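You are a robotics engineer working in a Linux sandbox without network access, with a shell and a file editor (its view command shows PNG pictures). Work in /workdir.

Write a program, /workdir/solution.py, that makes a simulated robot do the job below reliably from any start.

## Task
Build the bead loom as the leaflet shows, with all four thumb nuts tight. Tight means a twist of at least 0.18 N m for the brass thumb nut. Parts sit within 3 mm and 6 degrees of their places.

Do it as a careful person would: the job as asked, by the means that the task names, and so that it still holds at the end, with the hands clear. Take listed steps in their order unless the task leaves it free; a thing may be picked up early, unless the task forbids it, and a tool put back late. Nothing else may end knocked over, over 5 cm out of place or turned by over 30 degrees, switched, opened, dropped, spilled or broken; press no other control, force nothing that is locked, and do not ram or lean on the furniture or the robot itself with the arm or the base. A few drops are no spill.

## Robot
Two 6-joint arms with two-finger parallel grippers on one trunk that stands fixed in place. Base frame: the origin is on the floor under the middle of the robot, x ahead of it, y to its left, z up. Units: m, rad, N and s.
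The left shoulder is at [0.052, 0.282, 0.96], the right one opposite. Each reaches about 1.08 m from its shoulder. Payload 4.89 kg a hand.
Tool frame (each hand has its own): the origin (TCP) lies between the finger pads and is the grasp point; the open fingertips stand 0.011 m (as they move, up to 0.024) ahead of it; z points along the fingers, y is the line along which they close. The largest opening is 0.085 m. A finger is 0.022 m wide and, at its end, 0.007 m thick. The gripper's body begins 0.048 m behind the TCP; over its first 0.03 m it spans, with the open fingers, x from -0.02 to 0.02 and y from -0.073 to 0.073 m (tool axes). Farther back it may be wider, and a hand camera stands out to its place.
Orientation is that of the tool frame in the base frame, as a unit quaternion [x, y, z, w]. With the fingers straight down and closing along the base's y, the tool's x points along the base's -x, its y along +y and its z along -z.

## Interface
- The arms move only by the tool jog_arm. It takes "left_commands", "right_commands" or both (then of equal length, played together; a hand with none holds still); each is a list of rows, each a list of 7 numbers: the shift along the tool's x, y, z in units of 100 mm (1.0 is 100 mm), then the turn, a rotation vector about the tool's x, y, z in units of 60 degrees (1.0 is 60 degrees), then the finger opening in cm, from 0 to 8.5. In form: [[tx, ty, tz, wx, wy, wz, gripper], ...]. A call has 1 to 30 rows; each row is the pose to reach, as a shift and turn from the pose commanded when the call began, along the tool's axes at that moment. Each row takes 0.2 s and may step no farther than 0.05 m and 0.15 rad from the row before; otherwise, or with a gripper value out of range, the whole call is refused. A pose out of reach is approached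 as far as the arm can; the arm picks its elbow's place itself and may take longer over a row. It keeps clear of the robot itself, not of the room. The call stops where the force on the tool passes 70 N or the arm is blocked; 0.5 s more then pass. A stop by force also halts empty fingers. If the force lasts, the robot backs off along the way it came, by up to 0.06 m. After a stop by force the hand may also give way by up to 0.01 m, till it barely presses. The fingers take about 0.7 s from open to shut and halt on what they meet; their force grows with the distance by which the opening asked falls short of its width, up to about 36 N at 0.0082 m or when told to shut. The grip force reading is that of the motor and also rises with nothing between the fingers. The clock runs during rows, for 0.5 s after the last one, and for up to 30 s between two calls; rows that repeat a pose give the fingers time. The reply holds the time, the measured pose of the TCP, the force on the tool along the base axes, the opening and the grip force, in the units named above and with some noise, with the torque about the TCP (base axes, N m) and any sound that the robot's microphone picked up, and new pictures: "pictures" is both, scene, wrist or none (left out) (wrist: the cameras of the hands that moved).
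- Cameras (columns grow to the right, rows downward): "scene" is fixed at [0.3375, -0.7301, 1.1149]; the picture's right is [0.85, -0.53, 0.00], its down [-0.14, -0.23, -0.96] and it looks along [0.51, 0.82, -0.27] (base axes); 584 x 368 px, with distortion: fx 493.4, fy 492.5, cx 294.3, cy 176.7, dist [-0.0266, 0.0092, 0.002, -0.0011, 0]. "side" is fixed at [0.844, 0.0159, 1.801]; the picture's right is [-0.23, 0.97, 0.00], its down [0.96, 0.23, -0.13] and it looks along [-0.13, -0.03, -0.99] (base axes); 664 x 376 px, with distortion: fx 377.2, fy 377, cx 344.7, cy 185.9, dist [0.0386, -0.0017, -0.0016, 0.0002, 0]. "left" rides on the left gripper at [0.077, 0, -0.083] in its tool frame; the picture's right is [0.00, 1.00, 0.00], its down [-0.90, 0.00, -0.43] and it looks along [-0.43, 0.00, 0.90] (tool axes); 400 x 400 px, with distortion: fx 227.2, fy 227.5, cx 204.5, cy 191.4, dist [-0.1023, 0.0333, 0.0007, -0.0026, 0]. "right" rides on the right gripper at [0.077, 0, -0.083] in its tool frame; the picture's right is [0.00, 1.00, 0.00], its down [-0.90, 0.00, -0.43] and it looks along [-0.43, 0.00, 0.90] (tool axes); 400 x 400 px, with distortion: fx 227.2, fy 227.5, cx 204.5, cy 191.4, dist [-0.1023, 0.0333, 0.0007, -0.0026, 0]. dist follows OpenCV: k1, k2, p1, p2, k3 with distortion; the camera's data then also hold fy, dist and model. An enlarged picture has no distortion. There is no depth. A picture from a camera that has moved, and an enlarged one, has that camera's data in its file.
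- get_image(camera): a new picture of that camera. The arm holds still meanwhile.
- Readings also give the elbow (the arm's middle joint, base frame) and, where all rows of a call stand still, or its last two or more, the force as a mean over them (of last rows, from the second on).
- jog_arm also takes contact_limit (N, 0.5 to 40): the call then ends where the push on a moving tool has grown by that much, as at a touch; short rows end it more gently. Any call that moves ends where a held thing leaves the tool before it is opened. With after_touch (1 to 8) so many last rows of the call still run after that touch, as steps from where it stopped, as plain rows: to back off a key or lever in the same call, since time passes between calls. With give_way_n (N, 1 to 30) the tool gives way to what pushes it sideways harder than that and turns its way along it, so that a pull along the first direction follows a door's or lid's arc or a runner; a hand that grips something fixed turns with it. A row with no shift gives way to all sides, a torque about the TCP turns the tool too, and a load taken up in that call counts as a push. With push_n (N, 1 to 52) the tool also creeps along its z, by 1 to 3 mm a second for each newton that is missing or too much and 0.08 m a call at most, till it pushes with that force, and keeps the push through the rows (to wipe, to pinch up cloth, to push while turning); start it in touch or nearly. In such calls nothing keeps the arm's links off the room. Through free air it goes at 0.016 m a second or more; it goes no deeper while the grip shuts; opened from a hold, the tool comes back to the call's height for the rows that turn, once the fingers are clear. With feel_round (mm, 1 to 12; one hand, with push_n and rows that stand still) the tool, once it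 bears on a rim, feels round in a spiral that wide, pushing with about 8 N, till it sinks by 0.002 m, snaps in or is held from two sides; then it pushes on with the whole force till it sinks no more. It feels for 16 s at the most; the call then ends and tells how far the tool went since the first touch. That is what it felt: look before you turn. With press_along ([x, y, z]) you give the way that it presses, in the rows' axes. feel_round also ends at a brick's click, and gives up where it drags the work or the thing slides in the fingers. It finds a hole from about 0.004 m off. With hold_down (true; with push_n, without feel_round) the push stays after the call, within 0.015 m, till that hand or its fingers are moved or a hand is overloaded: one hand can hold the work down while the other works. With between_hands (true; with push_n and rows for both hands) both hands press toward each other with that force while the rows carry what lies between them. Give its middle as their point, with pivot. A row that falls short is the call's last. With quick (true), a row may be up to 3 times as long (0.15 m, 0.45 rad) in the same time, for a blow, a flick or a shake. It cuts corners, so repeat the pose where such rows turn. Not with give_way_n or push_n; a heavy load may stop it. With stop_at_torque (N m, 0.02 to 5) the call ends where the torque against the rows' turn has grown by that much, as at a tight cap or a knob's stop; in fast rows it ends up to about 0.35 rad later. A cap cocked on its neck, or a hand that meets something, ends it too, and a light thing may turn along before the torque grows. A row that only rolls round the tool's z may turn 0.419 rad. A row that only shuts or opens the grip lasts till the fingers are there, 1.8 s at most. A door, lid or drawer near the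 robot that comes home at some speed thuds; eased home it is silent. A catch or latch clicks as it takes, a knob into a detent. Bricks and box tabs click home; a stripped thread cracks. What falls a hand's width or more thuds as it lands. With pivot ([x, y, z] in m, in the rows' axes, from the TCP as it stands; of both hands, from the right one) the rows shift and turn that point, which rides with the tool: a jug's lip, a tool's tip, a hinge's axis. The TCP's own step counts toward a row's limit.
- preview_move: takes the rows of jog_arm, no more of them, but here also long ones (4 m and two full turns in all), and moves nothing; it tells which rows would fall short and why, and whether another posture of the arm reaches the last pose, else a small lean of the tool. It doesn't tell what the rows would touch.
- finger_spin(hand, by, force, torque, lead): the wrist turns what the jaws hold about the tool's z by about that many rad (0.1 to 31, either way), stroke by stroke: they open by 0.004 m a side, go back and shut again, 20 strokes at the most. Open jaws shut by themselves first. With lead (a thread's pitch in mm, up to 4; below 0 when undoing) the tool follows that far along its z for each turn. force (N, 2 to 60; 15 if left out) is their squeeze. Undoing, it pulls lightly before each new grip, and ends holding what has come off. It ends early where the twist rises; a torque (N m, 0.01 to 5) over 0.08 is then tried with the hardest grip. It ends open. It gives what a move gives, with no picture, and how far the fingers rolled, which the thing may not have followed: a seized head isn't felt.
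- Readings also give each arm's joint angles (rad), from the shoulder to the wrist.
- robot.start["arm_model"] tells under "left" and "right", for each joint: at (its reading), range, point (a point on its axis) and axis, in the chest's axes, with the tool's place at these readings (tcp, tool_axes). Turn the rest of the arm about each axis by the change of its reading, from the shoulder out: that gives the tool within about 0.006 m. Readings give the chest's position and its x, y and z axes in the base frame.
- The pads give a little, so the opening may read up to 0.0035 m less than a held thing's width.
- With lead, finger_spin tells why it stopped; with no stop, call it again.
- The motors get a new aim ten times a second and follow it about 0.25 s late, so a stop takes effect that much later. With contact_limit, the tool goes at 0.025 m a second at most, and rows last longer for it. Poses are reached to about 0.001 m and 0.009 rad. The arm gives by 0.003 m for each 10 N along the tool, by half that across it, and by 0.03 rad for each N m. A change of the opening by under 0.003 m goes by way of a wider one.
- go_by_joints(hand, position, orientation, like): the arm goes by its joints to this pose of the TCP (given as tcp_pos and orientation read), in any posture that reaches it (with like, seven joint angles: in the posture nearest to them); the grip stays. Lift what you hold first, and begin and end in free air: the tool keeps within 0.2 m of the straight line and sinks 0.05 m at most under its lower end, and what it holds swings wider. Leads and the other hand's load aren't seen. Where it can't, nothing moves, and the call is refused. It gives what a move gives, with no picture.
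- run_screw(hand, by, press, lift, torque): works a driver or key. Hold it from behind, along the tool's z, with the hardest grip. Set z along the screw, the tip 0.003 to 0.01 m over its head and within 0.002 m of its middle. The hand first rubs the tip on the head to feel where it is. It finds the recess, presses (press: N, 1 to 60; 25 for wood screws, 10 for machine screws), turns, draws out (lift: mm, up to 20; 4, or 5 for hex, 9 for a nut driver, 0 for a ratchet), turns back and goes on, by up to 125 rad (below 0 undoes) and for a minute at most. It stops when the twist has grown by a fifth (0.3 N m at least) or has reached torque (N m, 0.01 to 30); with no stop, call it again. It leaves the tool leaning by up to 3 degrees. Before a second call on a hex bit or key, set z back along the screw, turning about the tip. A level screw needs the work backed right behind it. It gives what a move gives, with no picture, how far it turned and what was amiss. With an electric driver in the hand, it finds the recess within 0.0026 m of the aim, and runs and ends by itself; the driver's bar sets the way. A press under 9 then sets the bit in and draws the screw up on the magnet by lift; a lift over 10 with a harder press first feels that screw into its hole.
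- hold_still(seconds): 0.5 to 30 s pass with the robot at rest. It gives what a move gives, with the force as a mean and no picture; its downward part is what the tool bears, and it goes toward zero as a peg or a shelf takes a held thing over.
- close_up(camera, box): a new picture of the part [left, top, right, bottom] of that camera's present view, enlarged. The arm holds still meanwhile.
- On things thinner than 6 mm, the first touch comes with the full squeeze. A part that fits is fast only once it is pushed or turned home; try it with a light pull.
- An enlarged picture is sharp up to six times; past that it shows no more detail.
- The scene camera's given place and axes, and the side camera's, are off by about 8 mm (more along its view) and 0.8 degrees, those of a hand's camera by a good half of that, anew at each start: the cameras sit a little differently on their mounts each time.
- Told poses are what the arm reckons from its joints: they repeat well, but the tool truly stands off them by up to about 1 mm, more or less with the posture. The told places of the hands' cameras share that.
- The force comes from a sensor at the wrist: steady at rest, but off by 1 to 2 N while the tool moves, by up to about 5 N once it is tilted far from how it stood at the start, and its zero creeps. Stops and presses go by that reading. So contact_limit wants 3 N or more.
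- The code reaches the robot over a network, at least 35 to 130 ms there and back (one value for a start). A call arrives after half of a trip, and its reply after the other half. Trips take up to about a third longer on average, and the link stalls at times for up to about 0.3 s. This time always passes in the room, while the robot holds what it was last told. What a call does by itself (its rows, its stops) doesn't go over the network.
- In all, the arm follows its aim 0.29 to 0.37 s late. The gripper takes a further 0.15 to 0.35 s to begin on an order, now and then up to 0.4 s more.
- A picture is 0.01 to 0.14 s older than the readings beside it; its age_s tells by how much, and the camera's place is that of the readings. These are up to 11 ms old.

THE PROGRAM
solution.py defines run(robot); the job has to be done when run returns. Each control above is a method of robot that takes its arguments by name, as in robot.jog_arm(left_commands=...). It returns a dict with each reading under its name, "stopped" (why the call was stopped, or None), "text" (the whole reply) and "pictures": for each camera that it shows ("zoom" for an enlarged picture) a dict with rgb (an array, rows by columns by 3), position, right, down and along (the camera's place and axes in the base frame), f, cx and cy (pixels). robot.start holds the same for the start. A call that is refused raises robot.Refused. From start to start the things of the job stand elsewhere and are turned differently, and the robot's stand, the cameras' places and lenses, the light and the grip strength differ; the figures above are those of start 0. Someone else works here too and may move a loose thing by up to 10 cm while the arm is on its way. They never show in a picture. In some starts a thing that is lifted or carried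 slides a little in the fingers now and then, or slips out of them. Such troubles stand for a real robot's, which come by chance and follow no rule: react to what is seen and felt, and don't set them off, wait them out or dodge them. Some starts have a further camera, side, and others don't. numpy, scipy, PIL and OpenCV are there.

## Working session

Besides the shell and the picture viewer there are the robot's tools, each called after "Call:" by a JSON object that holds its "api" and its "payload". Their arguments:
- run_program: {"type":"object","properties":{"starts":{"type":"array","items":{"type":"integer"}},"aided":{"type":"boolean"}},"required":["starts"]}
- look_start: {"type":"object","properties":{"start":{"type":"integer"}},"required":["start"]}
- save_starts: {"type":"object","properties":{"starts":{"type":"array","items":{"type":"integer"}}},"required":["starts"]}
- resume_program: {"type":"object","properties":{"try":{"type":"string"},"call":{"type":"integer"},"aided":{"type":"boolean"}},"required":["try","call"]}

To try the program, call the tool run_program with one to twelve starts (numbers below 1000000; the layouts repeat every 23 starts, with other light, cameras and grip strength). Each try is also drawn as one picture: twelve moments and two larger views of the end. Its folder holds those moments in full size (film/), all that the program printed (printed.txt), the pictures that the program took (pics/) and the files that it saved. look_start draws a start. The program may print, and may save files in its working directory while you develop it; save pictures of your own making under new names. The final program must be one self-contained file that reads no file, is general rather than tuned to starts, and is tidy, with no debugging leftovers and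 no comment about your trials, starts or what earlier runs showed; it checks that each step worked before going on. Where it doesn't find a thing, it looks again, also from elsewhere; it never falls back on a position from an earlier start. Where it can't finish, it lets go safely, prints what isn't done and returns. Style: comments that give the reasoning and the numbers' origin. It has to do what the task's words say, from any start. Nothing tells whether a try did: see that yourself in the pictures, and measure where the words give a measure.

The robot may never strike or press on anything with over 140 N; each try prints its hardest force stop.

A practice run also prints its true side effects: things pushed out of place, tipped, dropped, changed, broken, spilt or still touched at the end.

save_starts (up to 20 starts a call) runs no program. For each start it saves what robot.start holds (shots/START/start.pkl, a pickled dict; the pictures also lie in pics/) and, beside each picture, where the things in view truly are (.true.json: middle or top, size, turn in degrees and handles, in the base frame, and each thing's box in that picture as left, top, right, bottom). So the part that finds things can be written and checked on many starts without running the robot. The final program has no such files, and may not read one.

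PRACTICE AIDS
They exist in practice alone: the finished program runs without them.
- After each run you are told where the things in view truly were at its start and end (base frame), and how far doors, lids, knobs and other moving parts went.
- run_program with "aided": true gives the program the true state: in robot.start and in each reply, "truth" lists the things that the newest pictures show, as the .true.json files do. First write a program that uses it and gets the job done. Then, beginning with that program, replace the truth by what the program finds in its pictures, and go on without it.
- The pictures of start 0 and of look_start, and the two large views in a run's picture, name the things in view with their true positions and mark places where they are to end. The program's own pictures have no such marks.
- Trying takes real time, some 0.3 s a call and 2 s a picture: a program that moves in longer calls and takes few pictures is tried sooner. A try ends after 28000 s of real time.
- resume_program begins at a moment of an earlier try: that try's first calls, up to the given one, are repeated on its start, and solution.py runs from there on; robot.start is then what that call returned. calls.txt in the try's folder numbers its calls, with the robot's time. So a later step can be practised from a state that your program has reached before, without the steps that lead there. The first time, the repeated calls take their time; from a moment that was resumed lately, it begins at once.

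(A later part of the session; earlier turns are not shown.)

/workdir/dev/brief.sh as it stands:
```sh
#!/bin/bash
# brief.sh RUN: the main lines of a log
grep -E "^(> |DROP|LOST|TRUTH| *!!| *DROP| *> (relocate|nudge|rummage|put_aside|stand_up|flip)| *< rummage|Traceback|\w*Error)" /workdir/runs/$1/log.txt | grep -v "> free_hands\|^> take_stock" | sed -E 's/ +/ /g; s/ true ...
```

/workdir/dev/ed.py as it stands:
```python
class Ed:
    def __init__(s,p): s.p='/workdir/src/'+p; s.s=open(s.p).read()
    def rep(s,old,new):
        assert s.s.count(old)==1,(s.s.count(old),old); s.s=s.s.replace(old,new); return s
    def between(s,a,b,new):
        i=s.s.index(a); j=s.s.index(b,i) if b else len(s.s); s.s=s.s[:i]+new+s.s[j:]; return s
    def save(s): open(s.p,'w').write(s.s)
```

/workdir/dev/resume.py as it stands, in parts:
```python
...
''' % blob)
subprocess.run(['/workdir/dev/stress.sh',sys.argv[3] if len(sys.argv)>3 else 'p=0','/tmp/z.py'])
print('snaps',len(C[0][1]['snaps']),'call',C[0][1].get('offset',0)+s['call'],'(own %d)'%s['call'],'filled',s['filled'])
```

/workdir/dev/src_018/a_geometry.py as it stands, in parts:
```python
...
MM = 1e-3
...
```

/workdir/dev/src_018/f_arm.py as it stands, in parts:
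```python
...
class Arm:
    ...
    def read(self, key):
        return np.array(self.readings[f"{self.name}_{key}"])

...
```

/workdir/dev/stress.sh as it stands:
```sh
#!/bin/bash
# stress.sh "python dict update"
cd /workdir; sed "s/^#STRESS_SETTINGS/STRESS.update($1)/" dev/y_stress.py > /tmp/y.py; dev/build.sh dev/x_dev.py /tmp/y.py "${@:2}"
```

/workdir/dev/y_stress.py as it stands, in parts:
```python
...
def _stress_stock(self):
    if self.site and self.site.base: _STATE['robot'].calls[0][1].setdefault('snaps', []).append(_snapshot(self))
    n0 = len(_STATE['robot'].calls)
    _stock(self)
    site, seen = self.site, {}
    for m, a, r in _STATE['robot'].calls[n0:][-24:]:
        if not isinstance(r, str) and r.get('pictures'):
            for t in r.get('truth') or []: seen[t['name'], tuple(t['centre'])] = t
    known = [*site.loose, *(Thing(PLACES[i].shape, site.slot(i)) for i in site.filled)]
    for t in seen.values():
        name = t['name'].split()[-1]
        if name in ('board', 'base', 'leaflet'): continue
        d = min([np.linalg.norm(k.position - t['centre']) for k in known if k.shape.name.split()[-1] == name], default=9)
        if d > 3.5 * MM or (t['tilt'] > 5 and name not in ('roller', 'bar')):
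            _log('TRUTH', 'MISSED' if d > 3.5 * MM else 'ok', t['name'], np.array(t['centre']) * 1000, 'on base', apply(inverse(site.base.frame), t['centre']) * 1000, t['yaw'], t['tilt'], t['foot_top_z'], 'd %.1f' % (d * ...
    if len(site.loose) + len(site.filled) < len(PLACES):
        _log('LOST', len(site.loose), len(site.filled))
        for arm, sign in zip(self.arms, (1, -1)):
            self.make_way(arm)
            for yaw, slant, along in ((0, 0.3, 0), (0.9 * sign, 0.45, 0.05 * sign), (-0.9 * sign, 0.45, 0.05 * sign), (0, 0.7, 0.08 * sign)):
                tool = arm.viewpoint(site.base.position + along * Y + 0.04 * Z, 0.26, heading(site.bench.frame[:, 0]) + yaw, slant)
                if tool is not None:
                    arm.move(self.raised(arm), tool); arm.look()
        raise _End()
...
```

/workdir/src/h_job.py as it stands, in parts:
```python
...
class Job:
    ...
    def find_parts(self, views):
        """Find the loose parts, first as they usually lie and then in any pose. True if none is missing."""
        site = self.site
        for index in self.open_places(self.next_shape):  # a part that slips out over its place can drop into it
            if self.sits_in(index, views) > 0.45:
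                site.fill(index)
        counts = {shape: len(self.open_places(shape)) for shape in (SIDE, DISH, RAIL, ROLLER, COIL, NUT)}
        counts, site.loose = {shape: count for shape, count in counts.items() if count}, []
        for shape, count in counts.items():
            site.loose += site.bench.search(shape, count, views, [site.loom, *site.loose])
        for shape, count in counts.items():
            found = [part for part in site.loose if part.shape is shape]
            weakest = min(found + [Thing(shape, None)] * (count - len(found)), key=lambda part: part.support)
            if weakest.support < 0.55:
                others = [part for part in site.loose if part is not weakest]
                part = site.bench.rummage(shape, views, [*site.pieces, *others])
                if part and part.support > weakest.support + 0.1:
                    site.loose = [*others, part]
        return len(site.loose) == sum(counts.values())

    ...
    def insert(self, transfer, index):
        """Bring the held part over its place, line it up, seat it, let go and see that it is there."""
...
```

```bash
cd /workdir && dev/brief.sh 021_start8 220; python3 dev/resume.py 019_start10 -1 "p=0, stop=3"
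```

```text
 > rummage roller . . = roller@[812.7 96.2 829.8] yaw -178.5 tilt 4.6 s=0.47 err [-0.3 0.2 1.8] ty -88.0 tilt 45 
 > rummage coil bar . . = coil bar@[ 884.2 -229.7 766. ] yaw 0.8 tilt 0.0 s=0.59 err [-0.8 1.3 -0. ] ty -90.0 tilt 15 
TRUTH MISSED coil bar [ 885. -231. 766.] on base [-300.3 -105.8 16. ] -90.0 15 [0.758, 0.774] d 4.2
> relocate [left roller@[812.7 96.2 829.8] yaw -178.5 tilt 4.6 s=0.47 err [-0.3 0.2 1.8] ty -88.0 tilt 45 cost 1.06 lean 0.61]
 !! the roller is not where it was expected
 !! the roller is not where it was expected
 !! the roller is not where it was expected
> fetch [left roller@[749.3 385.7 766. ] yaw 0.2 tilt 0.0 s=0.79 err [-0.7 -0.3 -0. ] ty -90.0 tilt 15 cost 0.30 lean 0.00]
> insert [left roller@[750.3 385.8 766. ] yaw 0.1 tilt 0.0 s=0.79 err [ 0.3 -0.2 -12. ] ty -90.0 tilt 14 cost 0.30 lean 0.00] 3
> clear_away . no roller was found that can be taken
 > nudge [left roller@[877.9 95.2 760.8] yaw 88.1 tilt 0.0 s=0.69 err [-0.1 0.2 -0.2] ty -2.0 tilt 149 cost 0.00 lean 0.00]
 > rummage coil bar . . = coil bar@[ 884.2 -228. 766. ] yaw 176.1 tilt 0.0 s=0.59 err [-0.8 3. -0. ] ty -90.0 tilt 15 
> fetch [left roller@[891.7 94.7 760.8] yaw 88.0 tilt 0.0 s=0.66 err [-0.3 0.7 -0.2] ty 178.0 tilt 77 cost 0.00 lean 0.00]
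> insert [left roller@[891.9 93.9 760.8] yaw 88.3 tilt 0.0 s=0.66 err [ -0.1 -0.1 -12.2] ty 178.0 tilt 76 cost 0.00 lean 0.00] 4
> fetch [right coil bar@[ 883.6 -230.4 766. ] yaw 0.2 tilt 0.0 s=0.51 err [-1.4 0.6 -0. ] ty -90.0 tilt 15 cost 0.00 lean 0.00]
snaps 7 call 232 (own 232) filled (0,)
```

```bash
cd /workdir && cut -c1-200 runs/021_start8/log.txt | grep -A14 "^> relocate" | head -30;  cut -c1-200 runs/021_start8/log.txt | grep -A14 "> nudge"; ls runs/021_start8/pics | sed -n 8,16p
```

```text
> relocate [left roller@[812.7  96.2 829.8] yaw -178.5 tilt 4.6 s=0.47 err [-0.3  0.2  1.8] true yaw -88.0 tilt 45 cost 1.06 lean 0.61]
  > fetch [left roller@[812.7  96.2 829.8] yaw -178.5 tilt 4.6 s=0.47 err [-0.3  0.2  1.8] true yaw -88.0 tilt 45 cost 1.06 lean 0.61]
    #22 t=458.1 R 15rows  [ 459.5 -419.9 1010.8] F [ 0.6 -0.3  0.5] Tz 0.010 w 26.4 j -0.34 
    #23 t=461.9 L 15rows  [770.6  83.  878.7] F [0.4 0.  1.6] Tz 0.050 w 40.0 j 0.23 
    > sight left roller@[812.7  96.2 829.8] yaw -178.5 tilt 4.6 s=0.47 err [-0.3  0.2  1.8] true yaw -88.0 tilt 45
      #24 t=None close_up {'camera': 'left', 'box': [112, 117, 294, 300]}
    < sight = T[811.5  96.  828.7]/-178.0/0.2 err [-1.5 -0.   0.7] true yaw -88.0 tilt 45
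    #25 t=463.1 L 2rows  [775.7  85.7 862.3] F [ 0.6 -0.1  1.9] Tz 0.070 w 40.0 j 0.22 
    > take [left roller@[811.5  96.  828.7] yaw -178.0 tilt 0.2 s=0.47 err [-1.5 -0.   0.7] true yaw -88.0 tilt 45 cost 1.06 lean 0.61] T[789.3  91.1 844.5]/171.4/39.4
      #26 t=465.0 L 6rows {'contact_limit': 4} [789.3  90.7 845.2] F [ 0.  -0.3  2.1] Tz 0.060 w 40.0 j 0.21 
      #27 t=466.5 L 1rows  [789.2  90.7 845.1] F [-0.1 -0.4  1.9] Tz 0.070 w 22.0 j 0.21 
    #28 t=467.9 L 3rows  [789.5  91.3 856.6] F [ 0.1 -0.5  1.1] Tz 0.060 w 22.0 j 0.21 
  < fetch = True 
  > set_down left T[899.6 117.4 777. ]/90.1/37.2
    #29 t=472.4 L 19rows  [898.7 117.5 875.7] F [-0.6  0.5  0.5] Tz 0.080 w 22.0 j -1.53 
  > nudge [left roller@[877.9  95.2 760.8] yaw 88.1 tilt 0.0 s=0.69 err [-0.1  0.2 -0.2] true yaw -2.0 tilt 149 cost 0.00 lean 0.00]
    #74 t=566.5 L 11rows  [877.9  95.6 815.8] F [-0.6 -0.2  1.2] Tz 0.020 w 0.0 j 0.19 
    > sight left roller@[877.9  95.2 760.8] yaw 88.1 tilt 0.0 s=0.69 err [-0.1  0.2 -0.2] true yaw -2.0 tilt 149
      #75 t=None close_up {'camera': 'left', 'box': [103, 107, 300, 304]}
    < sight = T[878.6  95.  760.8]/88.4/0.0 err [ 0.6 -0.  -0.2] true yaw -2.0 tilt 149
    #76 t=567.8 L 2rows  [877.8  95.7 803.4] F [-0.5 -0.7  0.9] Tz 0.030 w 0.0 j 0.20 
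    #77 t=570.2 L 9rows {'contact_limit': 4} [878.7  95.5 794.7] F [ 0.  -0.4  1.8] Tz 0.030 w 0.0 j 0.20 STOP stopped in row 9 (left hand): the force on the tool changed by as much
    #78 t=572.5 L 8rows  [893.6  94.9 795.7] F [-1.2  0.8  5. ] Tz 0.010 w 0.0 j 0.20 
    #79 t=574.2 L 5rows  [893.3  94.5 871.1] F [-0.4  0.   0.2] Tz 0.010 w 0.0 j 0.20 
    > take_stock
      > survey T[809.6  74.9 750. ]/0.1/0.0
        #80 t=577.3 L 12rows  [743.5 434.9 970.3] F [-0.4 -0.5  0.2] Tz 0.000 w 0.0 j -0.21 
        #81 t=None get_image {'camera': 'left'}
        #82 t=580.1 L 10rows  [797.9 303.6 944.7] F [-0.5 -0.1  0.1] Tz 0.020 w 0.0 j 0.73 
        #83 t=None get_image {'camera': 'left'}
238_left.png
240_left.json
240_left.png
243_right.json
243_right.png
245_right.json
245_right.png
247_right.json
247_right.png
```

Call:
{"api": "resume_program", "payload": {"try": "019_start10", "call": 232, "aided": true}}

```text
start 10: the program ran to its end; ended at 741 s after 106 calls; force stops 0; side effects: none; picture: runs/022_start10/film.png
truly, at the start (base frame, m): bead loom base middle [0.925, -0.025, 0.792], turned -90.0 degrees; teal bead dish middle [0.816, 0.068, 0.759], turned -76.0 degrees; notched loom side middle [0.86, 0.165, 0.775], turned 0.0 degrees; loom cap rail middle [0.86, -0.215, 0.762], turned 0.0 degrees; warp roller middle [0.935, 0.284, 0.766], turned -90.0 degrees; coil bar middle [0.935, -0.331, 0.766], turned -90.0 degrees; notched loom side middle [0.86, 0.22, 0.775], turned 0.0 degrees; loom cap rail middle [0.86, -0.265, 0.762], turned 0.0 degrees; warp roller middle [0.8, 0.284, 0.766], turned -90.0 degrees; coil bar middle [0.8, -0.331, 0.766], turned -90.0 degrees; brass thumb nut middle [0.686, -0.256, 0.75],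 turned 158.0 degrees; brass thumb nut middle [0.722, -0.084, 0.757], turned -114.0 degrees; brass thumb nut middle [0.756, -0.366, 0.757], turned -97.0 degrees; brass thumb nut middle [0.823, -0.028, 0.757], turned -177.0 degrees; blue bead board middle [0.86, -0.025, 0.753], turned -90.0 degrees
truly, at the end (base frame, m): bead loom base middle [0.804, -0.019, 0.792], turned -89.0 degrees; teal bead dish middle [0.804, -0.019, 0.776], turned -89.0 degrees; notched loom side middle [0.765, -0.02, 0.792], turned -89.0 degrees; loom cap rail middle [0.86, -0.215, 0.762], turned 0.0 degrees; warp roller middle [0.935, 0.284, 0.766], turned -90.0 degrees; coil bar middle [0.935, -0.331, 0.766], turned -90.0 degrees; notched loom side middle [0.845, -0.018, 0.792], turned 91.0 degrees; loom cap rail middle [0.86, -0.265, 0.762], turned 0.0 degrees; warp roller middle [0.8, 0.284, 0.766], turned -90.0 degrees; coil bar middle [0.8, -0.331, 0.766], turned -90.0 degrees; brass thumb nut middle [0.686, -0.256, 0.75], turned 158.0 degrees; brass thumb nut middle [0.722, -0.084, 0.757], turned -114.0 degrees; brass thumb nut middle [0.756, -0.366, 0.757], turned -97.0 degrees; brass thumb nut middle [0.821, -0.425, 0.747], turned 145.0 degrees; blue bead board middle [0.86, -0.025, 0.753], turned -90.0 degrees; bead loom leaflet middle [1.143, -0.027, 0.873], turned -93.0 degrees
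Trouble: the left arm was stopped (stopped in row 13 (left hand): the held thing left the tool; the commanded pose is now the measured one).
END _End
t 740.5 calls 107 cpu 56
```

```bash
cd /workdir; dev/brief.sh 022_start10 220; cut -c1-200 runs/021_start8/log.txt | grep -A22 "> set_down left T\[899" | tail -21; ls runs/021_start8/pics | grep zoom
```

```text
 > rummage coil bar . . = coil bar@[ 799.8 -330.3 766.2] yaw -0.5 tilt 0.0 s=0.48 err [-0.2 0.7 0.2] ty -90.0 tilt 15 
TRUTH MISSED coil bar [ 935. -331. 766.] on base [-314.6 -124.5 15.8] -90.0 15 [0.758, 0.774] d 4.4
TRUTH ok brass thumb nut [ 686. -256. 750.] on base [-234.6 123. -0.2] 158.0 46 [0.734, 0.767] d 1.4
> clear_away . no side was found that can be taken
 > relocate [left side@[860. 164.6 775.2] yaw -0.1 tilt 0.0 s=0.82 err [-0. -0.4 0.2] ty 0.0 tilt 0 cost 0.29 lean 0.00]
> fetch [left side@[859.7 197.6 775.2] yaw 176.4 tilt 0.0 s=0.81 err [-0.3 -0.4 0.2] ty -4.0 tilt 0 cost 0.12 lean 0.00]
> insert [left side@[859.5 197.9 775.2] yaw 176.4 tilt 0.0 s=0.81 err [ -0.5 -0.1 -11.8] ty -4.0 tilt 0 cost 0.12 lean 0.00] 1
 !! the left arm was stopped (stopped in row 13 (left hand): the held thing left the tool; the commanded pose is now the measured one)
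 > rummage coil bar . . = coil bar@[ 798.7 -330.8 766.2] yaw 178.1 tilt 0.0 s=0.49 err [-1.3 0.2 0.2] ty -90.0 tilt 15 
TRUTH ok notched loom side [849. 144. 768.] on base [162.1 -48.6 17.8] -22.0 65 [0.75, 0.786] d 0.8
TRUTH MISSED coil bar [ 800. -331. 766.] on base [-311.7 11.3 15.8] -90.0 15 [0.758, 0.774] d 4.2
TRUTH ok brass thumb nut [ 686. -256. 750.] on base [-234.1 123.5 -0.2] 158.0 46 [0.734, 0.767] d 1.3
> stand_up [left side@[849.3 143.4 767.6] yaw 157.7 tilt 66.2 s=0.82 err [ 0.3 -0.6 -0.4] ty -22.0 tilt 65 cost 0.85 lean 0.42] [right side@[849.3 143.4 767.6] yaw 157.7 tilt 66.2 s=0.82 err [ 0.3 -0.6 -0.4] true yaw -22
> fetch [left side@[789.3 373.9 765.2] yaw 0.1 tilt 0.0 s=0.87 err [ 0.3 -1.1 0.2] ty 0.0 tilt 0 cost 0.00 lean 0.00]
> insert [left side@[789.2 374.4 765.2] yaw 0.1 tilt 0.0 s=0.87 err [ 0.2 -0.6 -11.8] ty 0.0 tilt 0 cost 0.00 lean 0.00] 2
> fetch [left roller@[933.5 283. 766.2] yaw 0.0 tilt 0.0 s=0.67 err [-1.5 -1. 0.2] ty -90.0 tilt 15 cost 0.00 lean 0.00]
    #30 t=476.9 L 19rows {'contact_limit': 4} [899.6 117.8 783.5] F [-0.4  0.3  1. ] Tz 0.070 w 22.0 j -1.53 
    #31 t=478.4 L 6rows {'contact_limit': 4} [899.7 117.8 779.1] F [-0.3  0.5  1.6] Tz 0.040 w 22.0 j -1.53 STOP stopped in row 5 (left hand): the force on the tool changed by as much
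    #32 t=479.7 L 1rows  [899.7 117.7 779.1] F [-0.1  0.6  1.1] Tz 0.050 w 31.6 j -1.53 
    #33 t=481.4 L 5rows  [899.5 132.7 866.5] F [-0.3  0.1  0.7] Tz 0.040 w 31.6 j -1.55 
    > sight left roller@[899.6  94.9 760.1] yaw -89.9 tilt 0.0 s=0.47 err [21.6 -0.1 -0.9] true yaw -2.0 tilt 149
      #34 t=None close_up {'camera': 'left', 'box': [123, 61, 283, 221]}
      !! the roller is not where it was expected
    !! the roller is not where it was expected
  !! the roller is not where it was expected
> free_hands
  #35 t=482.8 L 2rows  [899.5 148.2 886.4] F [ 0.  -0.1  0.5] Tz 0.030 w 31.6 j -1.58 
  #36 t=487.7 L 21rows  [ 460.   420.  1009.8] F [-0.1 -0.7  0.5] Tz 0.020 w 31.6 j -0.34 
> take_stock
  > survey T[809.6  74.9 750. ]/0.1/0.0
    #37 t=490.2 L 9rows  [723.8 459.2 963.5] F [-0.7 -0.3  0.9] Tz 0.030 w 31.6 j -0.61 
    #38 t=None get_image {'camera': 'left'}
    #39 t=493.0 L 10rows  [775.2 298.4 941.6] F [-0.5  0.3  0.6] Tz 0.040 w 31.6 j 0.42 
    #40 t=None get_image {'camera': 'left'}
    #41 t=495.8 L 10rows  [723.6 288.5 963.6] F [-0.2 -0.2  0.5] Tz 0.020 w 31.6 j -0.35 
    #42 t=None get_image {'camera': 'left'}
    #43 t=497.8 L 6rows  [723.3 119.  963.6] F [-0.9  0.2  0.7] Tz 0.030 w 31.6 j -0.10 
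256_zoom.json
256_zoom.png
266_zoom.json
266_zoom.png
294_zoom.json
294_zoom.png
311_zoom.json
311_zoom.png
341_zoom.json
341_zoom.png
```

```bash
cd /workdir && python3 - <<'EOF'
import sys; sys.path.insert(0,'/workdir/dev')
from ed import Ed
Ed('h_job.py').rep('''            if weakest.support < 0.55:
''','''            if weakest.support < (0.6 if shape is self.next_shape else 0.35):  # the one in hand is the one that falls
''').save()
s=open('/workdir/dev/y_stress.py').read()
s=s.replace("if d > 3.5 * MM or (t['tilt']","if d > 5.5 * MM or (t['tilt']").replace("'MISSED' if d > 3.5 * MM","'MISSED' if d > 5.5 * MM")
open('/workdir/dev/y_stress.py','w').write(s)
EOF
cp -r src dev/src_022; dev/stress.sh "p=0.75, where=(0.4,0.3,0.3), first=7, most=2"
```

```text
(no output)
```

Call:
{"api": "run_program", "payload": {"starts": [14,15,16,18], "aided": true}}

```text
start 14: the program ran to its end; ended at 1414 s after 673 calls; force stops 0; side effects: none; picture: runs/023_start14/film.png
truly, at the start (base frame, m): bead loom base middle [0.875, 0.125, 0.792], turned -90.0 degrees; teal bead dish middle [0.726, 0.016, 0.759], turned -132.0 degrees; notched loom side middle [0.81, 0.315, 0.775], turned 0.0 degrees; loom cap rail middle [0.81, -0.065, 0.762], turned 0.0 degrees; warp roller middle [0.885, 0.434, 0.766], turned -90.0 degrees; coil bar middle [0.885, -0.181, 0.766], turned -90.0 degrees; notched loom side middle [0.81, 0.37, 0.775], turned 0.0 degrees; loom cap rail middle [0.81, -0.115, 0.762], turned 0.0 degrees; warp roller middle [0.75, 0.434, 0.766], turned -90.0 degrees; coil bar middle [0.75, -0.181, 0.766], turned -90.0 degrees; brass thumb nut middle [0.635, 0.108, 0.749], turned 60.0 degrees; brass thumb nut middle [0.711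, 0.109, 0.757], turned -62.0 degrees; brass thumb nut middle [0.792, -0.267, 0.747], turned 107.0 degrees; brass thumb nut middle [0.678, 0.254, 0.757], turned -179.0 degrees; blue bead board middle [0.81, 0.125, 0.753], turned -90.0 degrees
truly, at the end (base frame, m): bead loom base middle [0.754, 0.103, 0.792], turned -89.0 degrees; teal bead dish middle [0.754, 0.102, 0.776], turned -89.0 degrees; notched loom side middle [0.795, 0.104, 0.792], turned -89.0 degrees; loom cap rail middle [0.715, 0.103, 0.821], turned 91.0 degrees; warp roller middle [0.756, -0.009, 0.791], turned -89.0 degrees; coil bar middle [0.754, 0.183, 0.811], turned -89.0 degrees; notched loom side middle [0.715, 0.103, 0.792], turned -89.0 degrees; loom cap rail middle [0.794, 0.104, 0.821], turned 91.0 degrees; warp roller middle [0.753, 0.215, 0.791], turned -89.0 degrees; coil bar middle [0.755, 0.024, 0.811], turned -89.0 degrees; brass thumb nut middle [0.793, 0.154, 0.833], turned -160.0 degrees; brass thumb nut middle [0.855, -0.254, 0.747], turned 92.0 degrees; brass thumb nut middle [0.83, -0.249, 0.751], turned 93.0 degrees; brass thumb nut middle [0.795, 0.054, 0.833], turned -36.0 degrees
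Trouble: the nut is not where it was expected.
Trouble: stress drop of the rail kind 0.
Trouble: stress drop of the rail kind 2.
Trouble: stress drop of the rail kind 2.
Trouble: stress drop of the rail kind 2.
Trouble: stress drop of the nut kind 0.
Trouble: stress drop of the nut kind 0.
Trouble: stress drop of the nut kind 0.
Trouble: the fingers did not close squarely on the nut.
Trouble: stress drop of the nut kind 0.
Not done: nut not fitted, nut not fitted.
t 1413.8 calls 674 cpu 203

start 15: the program ran to its end; ended at 895 s after 462 calls; force stops 0; side effects: none; picture: runs/023_start15/film.png
truly, at the start (base frame, m): bead loom base middle [0.875, -0.025, 0.792], turned -90.0 degrees; teal bead dish middle [0.735, 0.05, 0.759], turned -90.0 degrees; notched loom side middle [0.81, 0.165, 0.775], turned 0.0 degrees; loom cap rail middle [0.81, -0.215, 0.762], turned 0.0 degrees; warp roller middle [0.885, 0.284, 0.766], turned -90.0 degrees; coil bar middle [0.885, -0.331, 0.766], turned -90.0 degrees; notched loom side middle [0.931, 0.368, 0.765], turned -17.0 degrees; loom cap rail middle [0.81, -0.265, 0.762], turned 0.0 degrees; warp roller middle [0.75, 0.284, 0.766], turned -90.0 degrees; coil bar middle [0.75, -0.331, 0.766], turned -90.0 degrees; brass thumb nut middle [0.691, -0.14, 0.757], turned -14.0 degrees; brass thumb nut middle [0.637, -0.261, 0.751], turned 84.0 degrees; brass thumb nut middle [0.662, 0.075, 0.757], turned -173.0 degrees; brass thumb nut middle [0.617, 0.036, 0.747], turned 121.0 degrees; blue bead board middle [0.81, -0.025, 0.753], turned -90.0 degrees
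truly, at the end (base frame, m): bead loom base middle [0.804, -0.02, 0.792], turned -91.0 degrees; teal bead dish middle [0.805, -0.019, 0.776], turned -91.0 degrees; notched loom side middle [0.845, -0.021, 0.792], turned -91.0 degrees; loom cap rail middle [0.72, 0.109, 0.758], turned 90.0 degrees; warp roller middle [0.807, 0.092, 0.791], turned -91.0 degrees; coil bar middle [0.807, 0.059, 0.811], turned -92.0 degrees; notched loom side middle [0.765, -0.02, 0.792], turned -91.0 degrees; loom cap rail middle [0.845, -0.021, 0.821], turned 89.0 degrees; warp roller middle [0.803, -0.133, 0.791], turned -91.0 degrees; coil bar middle [0.804, -0.101, 0.811], turned -91.0 degrees; brass thumb nut middle [0.691, -0.14, 0.757], turned -14.0 degrees; brass thumb nut middle [0.636, -0.261, 0.751], turned 82.0 degrees; brass thumb nut middle [0.662, 0.075, 0.757], turned -173.0 degrees; brass thumb nut middle [0.617, 0.036, 0.747], turned 121.0 degrees
Trouble: stress drop of the rail kind 0.
Trouble: stress drop of the rail kind 2.
Trouble: stress drop of the rail kind 0.
Trouble: stress drop of the rail kind 0.
Not done: rail not fitted, nut not fitted, nut not fitted, nut not fitted, nut not fitted.
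t 894.8 calls 463 cpu 125

start 16: the program ran to its end; ended at 666 s after 318 calls; force stops 0; side effects: none; picture: runs/023_start16/film.png
truly, at the start (base frame, m): bead loom base middle [0.875, -0.025, 0.792], turned -90.0 degrees; teal bead dish middle [0.656, -0.131, 0.759], turned 69.0 degrees; notched loom side middle [0.81, 0.165, 0.775], turned 0.0 degrees; loom cap rail middle [0.81, -0.215, 0.762], turned 0.0 degrees; warp roller middle [0.885, 0.284, 0.766], turned -90.0 degrees; coil bar middle [0.885, -0.331, 0.766], turned -90.0 degrees; notched loom side middle [0.757, 0.355, 0.765], turned 179.0 degrees; loom cap rail middle [0.81, -0.265, 0.762], turned 0.0 degrees; warp roller middle [0.75, 0.284, 0.766], turned -90.0 degrees; coil bar middle [0.75, -0.331, 0.766], turned -90.0 degrees; brass thumb nut middle [0.756, -0.107, 0.757], turned -3.0 degrees; brass thumb nut middle [0.625, -0.029, 0.747], turned 21.0 degrees; brass thumb nut middle [0.653, -0.32, 0.757], turned 53.0 degrees; brass thumb nut middle [0.632, 0.02, 0.749], turned 67.0 degrees
truly, at the end (base frame, m): bead loom base middle [0.803, -0.02, 0.792], turned -91.0 degrees; teal bead dish middle [0.804, -0.019, 0.776], turned 89.0 degrees; notched loom side middle [0.763, -0.019, 0.792], turned -91.0 degrees; loom cap rail middle [0.784, -0.151, 0.805], turned 39.0 degrees; warp roller middle [0.806, 0.093, 0.791], turned -91.0 degrees; coil bar middle [0.806, 0.061, 0.811], turned -91.0 degrees; notched loom side middle [0.843, -0.021, 0.792], turned 89.0 degrees; loom cap rail middle [0.843, -0.021, 0.821], turned 89.0 degrees; warp roller middle [0.801, -0.132, 0.791], turned -91.0 degrees; coil bar middle [0.802, -0.099, 0.811], turned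 -91.0 degrees; brass thumb nut middle [0.71, -0.045, 0.757], turned -7.0 degrees; brass thumb nut middle [0.625, -0.029, 0.747], turned 21.0 degrees; brass thumb nut middle [0.653, -0.32, 0.757], turned 53.0 degrees; brass thumb nut middle [0.632, 0.02, 0.749], turned 67.0 degrees; blue bead board middle [0.81, -0.025, 0.753], turned -90.0 degrees; bead loom leaflet middle [1.078, -0.033, 0.873], turned -91.0 degrees
Trouble: stress drop of the rail kind 0.
Trouble: stress drop of the rail kind 0.
Trouble: stress drop of the rail kind 1.
END _End
t 665.7 calls 319 cpu 131

start 18: the program ran to its end; ended at 1738 s after 768 calls; force stops 0; side effects: none; picture: runs/023_start18/film.png
truly, at the start (base frame, m): bead loom base middle [0.875, 0.025, 0.792], turned -90.0 degrees; teal bead dish middle [0.703, -0.072, 0.759], turned 1.0 degrees; notched loom side middle [0.81, 0.215, 0.775], turned 0.0 degrees; loom cap rail middle [0.81, -0.165, 0.762], turned 0.0 degrees; warp roller middle [0.885, 0.334, 0.766], turned -90.0 degrees; coil bar middle [0.885, -0.281, 0.766], turned -90.0 degrees; notched loom side middle [0.81, 0.27, 0.775], turned 0.0 degrees; loom cap rail middle [0.81, -0.215, 0.762], turned 0.0 degrees; warp roller middle [0.75, 0.334, 0.766], turned -90.0 degrees; coil bar middle [0.75, -0.281, 0.766], turned -90.0 degrees; brass thumb nut middle [0.758, -0.332, 0.757], turned 104.0 degrees; brass thumb nut middle [0.628, 0.077, 0.747], turned -143.0 degrees; brass thumb nut middle [0.661, 0.016, 0.757], turned -102.0 degrees; brass thumb nut middle [0.636, 0.201, 0.751], turned -82.0 degrees; blue bead board middle [0.81, 0.025, 0.753], turned -90.0 degrees
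truly, at the end (base frame, m): bead loom base middle [0.806, 0.016, 0.792], turned -90.0 degrees; teal bead dish middle [0.805, 0.016, 0.776], turned 90.0 degrees; notched loom side middle [0.766, 0.016, 0.792], turned -90.0 degrees; loom cap rail middle [0.767, 0.015, 0.821], turned 90.0 degrees; warp roller middle [0.805, -0.096, 0.791], turned -90.0 degrees; coil bar middle [0.806, -0.064, 0.811], turned -90.0 degrees; notched loom side middle [0.846, 0.015, 0.792], turned -90.0 degrees; loom cap rail middle [0.847, 0.016, 0.821], turned 90.0 degrees; warp roller middle [0.807, 0.127, 0.791], turned -90.0 degrees; coil bar middle [0.807, 0.095, 0.811], turned -90.0 degrees; brass thumb nut middle [0.846, 0.066, 0.833], turned -38.0 degrees; brass thumb nut middle [0.766, 0.066, 0.833], turned -131.0 degrees; brass thumb nut middle [0.846, -0.034, 0.833], turned 29.0 degrees; brass thumb nut middle [0.766, -0.034, 0.833], turned 62.0 degrees; blue bead board middle [0.81, 0.025, 0.753], turned -90.0 degrees; bead loom leaflet middle [1.082, -0.037, 0.873], turned -89.0 degrees
Trouble: stress drop of the rail kind 0.
Trouble: stress drop of the rail kind 0.
Trouble: stress drop of the rail kind 1.
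Trouble: stress drop of the rail kind 2.
Trouble: stress drop of the nut kind 1.
Trouble: stress drop of the nut kind 2.
Trouble: stress drop of the nut kind 1.
Trouble: stress drop of the nut kind 0.
Trouble: stress drop of the nut kind 2.
Trouble: stress drop of the nut kind 0.
Trouble: the nut is not where it was expected.
Trouble: stress drop of the nut kind 2.
Trouble: the nut does not get tight.
END _End
t 1737.6 calls 769 cpu 268
```

```bash
cd /workdir && for r in 14 15; do echo == $r; dev/brief.sh 023_start$r 150 | grep -v "^> fetch\|^> insert\|^> start_nut" | uniq | awk '/DROP/{f=1} f||/!!/' | grep -v "stress drop" | cut -c1-150 | awk '{k=substr($0,1,22)} k==p{c++; if(c>2) next} k!=p{c=0} {p=k; print}' | head -64; done
```

```text
== 14
 !! the nut is not where it was expected
 DROP rail kind 0 at [806.8 -79.5 873. ] on base [-183.2 -50.1 122.5]
TRUTH ok brass thumb nut [635. 108. 749.] on base [ 6.7 118.5 -1.5] 60.0 22 [0.736, 0.763] d 0.8
 DROP rail kind 2 at [793.6 78.2 873.1] on base [-25.3 -39.7 122.6]
TRUTH ok brass thumb nut [635. 108. 749.] on base [ 6.4 118.6 -1.5] 60.0 22 [0.736, 0.763] d 0.4
 DROP rail kind 2 at [713.6 127.7 873.4] on base [ 25.1 39.8 122.9]
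 > rummage rail . . = rail@[720.7 88.1 834.5] yaw -95.2 tilt 6.6 s=0.83 err [-0.3 0.1 0.5] ty 85.0 tilt 7 
TRUTH ok loom cap rail [721. 88. 834.] on base [-14.6 32.7 83.5] 85.0 7 [0.814, 0.854] d 0.6
TRUTH ok brass thumb nut [635. 108. 749.] on base [ 6.6 118.4 -1.5] 60.0 22 [0.736, 0.763] d 0.5
 DROP rail kind 2 at [714.1 102.3 888.9] on base [ -0.2 39.4 138.4]
TRUTH ok brass thumb nut [635. 108. 749.] on base [ 6.9 118.3 -1.5] 60.0 22 [0.736, 0.763] d 0.7
 DROP nut kind 0 at [ 847.4 -258.6 876.9] on base [-363.1 -88. 126.4]
TRUTH ok brass thumb nut [635. 108. 749.] on base [ 7.1 118.4 -1.5] 60.0 22 [0.736, 0.763] d 0.6
TRUTH ok brass thumb nut [ 850. -253. 747.] on base [-357.6 -90.3 -3.5] 95.0 180 [0.74, 0.754] d 4.2
 DROP nut kind 0 at [683.7 164.3 877.3] on base [ 62.5 68.7 126.8]
TRUTH ok brass thumb nut [635. 108. 749.] on base [ 6.6 118.7 -1.5] 60.0 22 [0.736, 0.763] d 0.6
TRUTH ok brass thumb nut [ 850. -253. 747.] on base [-357.7 -90.7 -3.5] 95.0 180 [0.74, 0.754] d 4.9
> relocate [right nut@[ 791. -266. 747.5] yaw -5.1 tilt 0.0 s=0.92 err [-1. 1. 0.5] ty 107.0 tilt 0 cost 0.00 lean 0.00]
 DROP nut kind 0 at [ 782.4 -212.7 876.7] on base [-316.7 -22.1 126.2]
TRUTH ok brass thumb nut [635. 107. 749.] on base [ 6.1 118.9 -1.5] 60.0 22 [0.736, 0.763] d 0.7
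TRUTH ok brass thumb nut [ 850. -253. 747.] on base [-357.9 -89.1 -3.5] 95.0 180 [0.74, 0.754] d 5.2
> relocate [left nut@[635.2 107.6 749. ] yaw -86.1 tilt 19.8 s=0.90 err [ 0.2 0.6 -0. ] ty 60.0 tilt 22 cost 1.10 lean 0.35]
> relocate [left nut@[635.8 107.9 750. ] yaw -91.9 tilt 25.1 s=0.90 err [0.8 0.9 1. ] ty 60.0 tilt 22 cost 0.80 lean 0.44]
> relocate [left nut@[635.6 107.1 750. ] yaw -105.2 tilt 20.2 s=0.90 err [0.6 0.1 1. ] ty 60.0 tilt 22 cost 1.15 lean 0.17]
 !! the fingers did not close squarely on the nut
TRUTH ok brass thumb nut [634. 111. 749.] on base [ 10.3 120. -1.5] 71.0 20 [0.736, 0.761] d 0.4
TRUTH ok brass thumb nut [ 850. -253. 747.] on base [-357.8 -88.9 -3.5] 95.0 180 [0.74, 0.754] d 4.0
> relocate [right nut@[ 788.3 -248.6 747.5] yaw 7.8 tilt 0.0 s=0.89 err [-0.7 0.4 0.5] ty 87.0 tilt 0 cost 1.48 lean 0.45]
 DROP nut kind 0 at [ 783.1 -241.5 876. ] on base [-345. -22.3 125.5]
 > rummage nut . . = nut@[ 852.5 -252.9 747.5] yaw 100.6 tilt 180.0 s=0.84 err [-1.5 1.1 0.5] ty 92.0 tilt 180 
TRUTH ok brass thumb nut [634. 111. 749.] on base [ 10.2 120. -1.5] 71.0 20 [0.736, 0.761] d 0.8
TRUTH ok brass thumb nut [ 854. -254. 747.] on base [-359.2 -92.6 -3.5] 92.0 180 [0.74, 0.754] d 1.9
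TRUTH ok brass thumb nut [ 829. -248. 753.] on base [-352.7 -67.7 2.5] 94.0 138 [0.736, 0.771] d 3.6
> relocate [left nut@[633.8 111.7 749.4] yaw -82.6 tilt 21.3 s=0.83 err [-0.2 0.7 0.4] ty 71.0 tilt 20 cost 1.50 lean 0.37]
> relocate [left nut@[633.7 111.5 749.3] yaw -98.4 tilt 16.9 s=0.83 err [-0.3 0.5 0.3] ty 71.0 tilt 20 cost 1.50 lean 0.29]
> clear_away . no nut was found that can be taken
 > nudge [right nut@[ 829.7 -245.1 751. ] yaw -71.1 tilt 42.8 s=0.76 err [ 0.7 2.9 -2. ] ty 95.0 tilt 139 cost 0.45 lean 0.30]
> relocate [right nut@[ 824.3 -248.5 757.6] yaw -82.5 tilt 42.7 s=0.76 err [-4.7 -0.5 4.6] ty 95.0 tilt 139 cost 0.22 lean 0.60]
> clear_away . no nut was found that can be taken
 > nudge [right nut@[ 831.3 -246.2 750. ] yaw -50.1 tilt 42.4 s=0.76 err [ 2.3 1.8 -3. ] ty 95.0 tilt 139 cost 0.45 lean 0.30]
> clear_away . no nut was found that can be taken
 > nudge [right nut@[ 828.8 -246.7 751.3] yaw -45.5 tilt 36.9 s=0.76 err [-0.2 1.3 -1.7] ty 95.0 tilt 139 cost 0.45 lean 0.30]
> clear_away . no nut was found that can be taken
 > nudge [right nut@[ 829.4 -246.6 750.1] yaw -37.6 tilt 33.0 s=0.80 err [ 0.4 1.4 -2.9] ty 95.0 tilt 140 cost 1.08 lean 0.46]
> clear_away . no nut was found that can be taken
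 > nudge [right nut@[ 830.2 -246.5 750.3] yaw -54.9 tilt 36.4 s=0.80 err [ 1.2 1.5 -2.7] ty 95.0 tilt 140 cost 1.25 lean 0.30]
> clear_away . no nut was found that can be taken
 > nudge [right nut@[ 830. -246.4 749.9] yaw -34.1 tilt 32.8 s=0.80 err [ 1. 1.6 -3.1] ty 95.0 tilt 140 cost 1.08 lean 0.46]
> clear_away . no nut was found that can be taken
 > nudge [right nut@[ 830. -246.3 750.1] yaw -47.4 tilt 35.5 s=0.80 err [ 1. 1.7 -2.9] ty 95.0 tilt 140 cost 1.25 lean 0.30]
> clear_away . no nut was found that can be taken
 > nudge [right nut@[ 830.2 -247. 750.2] yaw -58.1 tilt 33.0 s=0.80 err [ 1.2 1. -2.8] ty 95.0 tilt 140 cost 1.08 lean 0.46]
> relocate [right nut@[ 829. -246.7 751. ] yaw -35.8 tilt 34.0 s=0.80 err [ 0. 1.3 -2. ] ty 95.0 tilt 140 cost 1.08 lean 0.41]
> clear_away . no nut was found that can be taken
 > nudge [right nut@[ 829.8 -245.7 751.5] yaw -44.2 tilt 43.1 s=0.80 err [ 0.8 2.3 -1.5] ty 95.0 tilt 140 cost 0.62 lean 0.15]
> clear_away . no nut was found that can be taken
 > nudge [right nut@[ 830.9 -247.5 751.4] yaw -57.8 tilt 39.5 s=0.80 err [ 1.9 0.5 -1.6] ty 95.0 tilt 140 cost 1.25 lean 0.30]
> clear_away . no nut was found that can be taken
 > nudge [right nut@[ 830.7 -246.7 749.4] yaw -41.2 tilt 33.5 s=0.80 err [ 1.7 1.3 -3.6] ty 95.0 tilt 140 cost 1.08 lean 0.46]
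> clear_away . no nut was found that can be taken
 > nudge [right nut@[ 829.9 -246.4 749.3] yaw -41.8 tilt 27.6 s=0.90 err [-0.1 1.6 -2.7] ty 94.0 tilt 147 cost 1.65 lean 0.31]
> clear_away . no nut was found that can be taken
 > nudge [right nut@[ 829.8 -246.7 749.3] yaw -32.4 tilt 23.3 s=0.79 err [-0.2 2.3 -1.7] ty 93.0 tilt 154 cost 1.88 lean 0.39]
> relocate [right nut@[ 828.9 -249. 752.9] yaw -82.7 tilt 49.3 s=0.79 err [-1.1 -0. 1.9] ty 93.0 tilt 154 cost 1.08 lean 0.44]
== 15
 DROP rail kind 0 at [ 816.2 -222.3 872.7] on base [-202. -14.6 122.4]
TRUTH ok brass thumb nut [ 637. -261. 751.] on base [-244.3 162.9 0.7] 83.0 51 [0.734, 0.768] d 0.7
 DROP rail kind 2 at [841. -54.8 873.8] on base [-34. -36.9 123.5]
 > rummage rail . .
 > rummage rail . . = rail@[830.3 -50.3 826.3] yaw -108.3 tilt 89.9 s=0.67 err [0.3 0.7 1.3] ty 72.0 tilt 90 
TRUTH ok loom cap rail [830. -51. 825.] on base [-30.4 -25.8 74.7] 72.0 90 [0.817, 0.834] d 1.5
TRUTH ok brass thumb nut [ 637. -261. 751.] on base [-244.3 162.9 0.7] 83.0 51 [0.734, 0.768] d 0.6
> clear_away . no rail was found that can be taken
 > relocate [right rail@[830.3 -50.3 826.3] yaw -108.3 tilt 89.9 s=0.67 err [0.3 0.7 1.3] ty 72.0 tilt 90 cost 0.29 lean 0.00]
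> clear_away . no rail was found that can be taken
 > relocate [right rail@[720.3 115.3 758.3] yaw 90.1 tilt 90.0 s=0.67 err [ 0.3 -0.7 0.3] ty 90.0 tilt 90 cost 0.29 lean 0.00]
> clear_away . no rail was found that can be taken
 > relocate [right rail@[720.1 114.7 758.3] yaw 90.2 tilt 90.0 s=0.67 err [ 0.1 -0.3 0.3] ty 90.0 tilt 90 cost 0.29 lean 0.00]
 DROP rail kind 0 at [720.4 144.2 878.8] on base [163.4 86.5 128.5]
 > rummage rail . . = rail@[720.5 187.9 765.8] yaw 89.6 tilt 80.7 s=0.59 err [-0.5 70.9 7.8] ty 90.0 tilt 90 
TRUTH MISSED loom cap rail [721. 117. 758.] on base [135.5 86. 7.7] 90.0 90 [0.75, 0.766] d 71.3
TRUTH ok brass thumb nut [ 637. -261. 751.] on base [-244. 163.1 0.7] 82.0 51 [0.734, 0.768] d 0.7
> clear_away . no rail was found that can be taken
 > relocate [right rail@[720.5 187.9 765.8] yaw 89.6 tilt 80.7 s=0.59 err [-0.5 70.9 7.8] ty 90.0 tilt 90 cost 0.40 lean 0.16]
> clear_away . no rail was found that can be taken
 > relocate [right rail@[720.2 187.7 758.3] yaw 90.2 tilt 90.0 s=0.59 err [-0.8 70.7 0.3] ty 90.0 tilt 90 cost 0.40 lean 0.00]
 DROP rail kind 0 at [729.4 175.2 879. ] on base [193.8 78.7 128.7]
 > rummage rail . . = rail@[726.1 118.3 758.3] yaw 89.8 tilt 90.0 s=0.67 err [1.1 0.3 0.3] ty 90.0 tilt 90 
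TRUTH ok loom cap rail [725. 118. 758.] on base [136.4 82.6 7.7] 90.0 90 [0.75, 0.766] d 1.2
TRUTH ok brass thumb nut [ 636. -261. 751.] on base [-244.3 164.1 0.7] 82.0 51 [0.734, 0.768] d 1.1
> clear_away . no rail was found that can be taken
 > relocate [right rail@[726.1 118.3 758.3] yaw 89.8 tilt 90.0 s=0.67 err [1.1 0.3 0.3] ty 90.0 tilt 90 cost 0.59 lean 0.00]
> clear_away . no rail was found that can be taken
 > relocate [right rail@[719.8 117.1 758.3] yaw 90.3 tilt 90.0 s=0.67 err [-0.2 6.1 0.3] ty 90.0 tilt 90 cost 0.29 lean 0.00]
> clear_away . no rail was found that can be taken
 > relocate [right rail@[720.6 115.4 758.3] yaw 90.2 tilt 90.0 s=0.67 err [-0.4 8.4 0.3] ty 90.0 tilt 90 cost 0.29 lean 0.00]
> clear_away . no rail was found that can be taken
 > relocate [right rail@[720.9 114.8 758.3] yaw 90.3 tilt 90.0 s=0.67 err [-0.1 10.8 0.3] ty 90.0 tilt 90 cost 0.29 lean 0.00]
> clear_away . no rail was found that can be taken
 > relocate [right rail@[720.4 109.4 758.3] yaw 90.3 tilt 90.0 s=0.67 err [0.4 8.4 0.3] ty 90.0 tilt 90 cost 0.29 lean 0.00]
> clear_away . no rail was found that can be taken
 > relocate [right rail@[720.2 100.3 758.3] yaw 90.2 tilt 90.0 s=0.67 err [ 0.2 -0.7 0.3] ty 90.0 tilt 90 cost 0.58 lean 0.00]
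> clear_away . no rail was found that can be taken
 > relocate [right rail@[720.5 95.8 758.3] yaw 90.2 tilt 90.0 s=0.67 err [ 0.5 -0.2 0.3] ty 90.0 tilt 90 cost 0.58 lean 0.00]
> clear_away . no rail was found that can be taken
 > relocate [right rail@[720.2 88.3 758.3] yaw 90.2 tilt 90.0 s=0.67 err [ 0.2 -7.7 0.3] ty 90.0 tilt 90 cost 0.58 lean 0.00]
> clear_away . no rail was found that can be taken
 > relocate [right rail@[720. 95.3 758.3] yaw 90.2 tilt 90.0 s=0.67 err [ 0. -11.7 0.3] ty 90.0 tilt 90 cost 0.58 lean 0.00]
> clear_away . no rail was found that can be taken
 > relocate [right rail@[720.1 94.2 758.3] yaw 90.2 tilt 90.0 s=0.67 err [ 0.1 -15.8 0.3] ty 90.0 tilt 90 cost 0.58 lean 0.00]
> clear_away . no rail was found that can be taken
 > relocate [right rail@[720.1 92.2 758.3] yaw 90.2 tilt 90.0 s=0.67 err [ 0.1 -16.8 0.3] ty 90.0 tilt 90 cost 0.58 lean 0.00]
> clear_away . no rail was found that can be taken
 > relocate [right rail@[720. 98.3 758.3] yaw 90.3 tilt 90.0 s=0.67 err [ 0. -14.7 0.3] ty 90.0 tilt 90 cost 0.58 lean 0.00]
```

```bash
cd /workdir && for r in 16 18; do echo == $r; dev/brief.sh 023_start$r 150 | grep -v "^> fetch\|^> insert\|^> start_nut" | uniq | awk '/DROP/{f=1} f||/!!/' | grep -v "stress drop" | grep -v "TRUTH ok brass thumb nut \[ 63" | cut -c1-150 | head -50; done
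```

```text
== 16
 DROP rail kind 0 at [ 818.9 -204.8 872.5] on base [-184.7 -18.9 122.2]
TRUTH ok loom cap rail [ 815. -238. 768.] on base [-217.7 -16.2 17.7] 10.0 13 [0.757, 0.779] d 0.5
TRUTH ok brass thumb nut [632. 20. 749.] on base [ 36.5 172. -1.3] 67.0 16 [0.737, 0.76] d 1.3
 DROP rail kind 0 at [ 802.5 -180.9 871.8] on base [-161.6 -1.9 121.5]
TRUTH ok brass thumb nut [632. 20. 749.] on base [ 36.4 172.2 -1.3] 67.0 16 [0.737, 0.76] d 0.6
 DROP rail kind 1 at [ 786.4 -111.5 873.1] on base [-91.9 15.1 122.8]
 > rummage rail . .
TRUTH MISSED loom cap rail [ 784. -151. 805.] on base [-131.4 16.9 54.7] 39.0 27 [0.75, 0.86] d 144.2
TRUTH ok brass thumb nut [632. 20. 749.] on base [ 36.8 172. -1.3] 67.0 16 [0.737, 0.76] d 0.8
LOST 4 8
== 18
 DROP rail kind 0 at [ 812. -191. 872.3] on base [-207.6 -8.4 122.2]
TRUTH ok brass thumb nut [636. 201. 751.] on base [184.6 167.7 0.9] -82.0 47 [0.734, 0.767] d 0.5
 DROP rail kind 0 at [ 805.3 -178.8 873.5] on base [-195.3 -1.4 123.4]
TRUTH ok brass thumb nut [636. 201. 751.] on base [184.8 167.6 0.9] -82.0 47 [0.734, 0.767] d 0.6
 DROP rail kind 1 at [774.8 -24.3 871.1] on base [-40.7 29.4 121. ]
 > rummage rail . . = rail@[778.2 -60. 823.9] yaw -124.1 tilt 5.5 s=0.87 err [-0.8 -0. -0.1] ty 56.0 tilt 6 
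TRUTH ok loom cap rail [779. -60. 824.] on base [-76.6 25.4 73.9] 56.0 6 [0.811, 0.837] d 0.8
TRUTH ok brass thumb nut [636. 201. 750.] on base [184.7 167.8 -0.1] -82.0 47 [0.734, 0.767] d 0.9
 DROP rail kind 2 at [763.6 4.5 872.8] on base [-12.1 40.7 122.7]
 > rummage rail . .
 > rummage rail . . = rail@[767.5 0.1 833.7] yaw -97.8 tilt 6.9 s=0.90 err [-0.5 0.1 -0.3] ty 82.0 tilt 7 
TRUTH ok loom cap rail [768. 0. 834.] on base [-16.5 36.2 83.9] 82.0 7 [0.814, 0.854] d 0.6
TRUTH ok brass thumb nut [636. 201. 750.] on base [184.7 167.9 -0.1] -82.0 46 [0.734, 0.767] d 0.8
 DROP nut kind 1 at [ 798.6 -195. 880.6] on base [-211.5 6.9 130.5]
TRUTH ok brass thumb nut [636. 201. 750.] on base [185.4 167.5 -0.1] -82.0 46 [0.734, 0.767] d 1.6
 DROP nut kind 2 at [844.7 -33.3 889.9] on base [-49.9 -40.2 139.8]
TRUTH MISSED brass thumb nut [844. -33. 839.] on base [-49.6 -39.7 88.9] 47.0 0 [0.832, 0.846] d 5.9
TRUTH ok brass thumb nut [636. 201. 750.] on base [185.1 167.6 -0.1] -82.0 46 [0.734, 0.767] d 0.5
> resume_nut 9
 DROP nut kind 1 at [765.2 69.7 884.3] on base [ 53.5 39.9 134.2]
TRUTH ok brass thumb nut [705. 74. 757.] on base [58.3 99.6 6.9] -117.0 180 [0.75, 0.764] d 1.8
TRUTH ok brass thumb nut [636. 201. 750.] on base [185.7 168. -0.1] -81.0 46 [0.734, 0.767] d 1.0
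 DROP nut kind 0 at [718.9 73.5 878.2] on base [ 57.8 85.7 128.1]
 > rummage nut . . = nut@[714.8 74. 757.1] yaw -85.5 tilt 180.0 s=0.88 err [-1.2 -1. 0.1] ty -108.0 tilt 180 
TRUTH ok brass thumb nut [716. 75. 757.] on base [59.4 88.4 6.9] -108.0 180 [0.75, 0.764] d 1.6
TRUTH ok brass thumb nut [636. 201. 750.] on base [185.8 167.8 -0.1] -81.0 46 [0.734, 0.767] d 1.3
> relocate [right nut@[ 788.7 -223.7 757.1] yaw -2.1 tilt 0.0 s=0.91 err [-1.3 0.3 0.1] ty 162.0 tilt 0 cost 1.20 lean 0.00]
> relocate [left nut@[635.8 200.9 751.3] yaw -90.6 tilt 44.0 s=0.89 err [-0.2 -0.1 1.3] ty -81.0 tilt 45 cost 0.22 lean 0.62]
 DROP nut kind 2 at [673.2 204.3 875.9] on base [188.4 133.4 125.8]
 > rummage nut . . = nut@[715.5 74.4 757.1] yaw 127.3 tilt 180.0 s=0.94 err [-0.5 0.4 0.1] ty -108.0 tilt 180 
TRUTH ok brass thumb nut [716. 74. 757.] on base [58.3 90.1 6.9] -108.0 180 [0.75, 0.764] d 0.6
 DROP nut kind 0 at [684.2 172.3 877.7] on base [156.5 122.2 127.6]
TRUTH ok brass thumb nut [716. 74. 757.] on base [58.3 90.2 6.9] -108.0 180 [0.75, 0.764] d 1.9
 !! the nut is not where it was expected
 > rummage nut . . = nut@[677.4 129.8 757.1] yaw -15.0 tilt 180.0 s=0.83 err [-0.6 -0.2 0.1] ty -94.0 tilt 180 
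TRUTH ok brass thumb nut [678. 130. 757.] on base [114.3 128.1 6.9] -94.0 180 [0.75, 0.764] d 0.7
> clear_away . no nut was found that can be taken
 > relocate [left nut@[677.4 129.8 757.1] yaw -15.0 tilt 180.0 s=0.83 err [-0.6 -0.2 0.1] ty -94.0 tilt 180 cost 0.00 lean 0.00]
 DROP nut kind 2 at [669. 125. 876.9] on base [109.3 137. 126.8]
TRUTH ok brass thumb nut [671. 124. 757.] on base [108.4 135. 6.9] -79.0 180 [0.75, 0.764] d 2.2
 !! the nut does not get tight
TRUTH ok brass thumb nut [766. 66. 833.] on base [50.5 40.2 82.9] -131.0 180 [0.826, 0.84] d 0.5
> resume_nut 12
```

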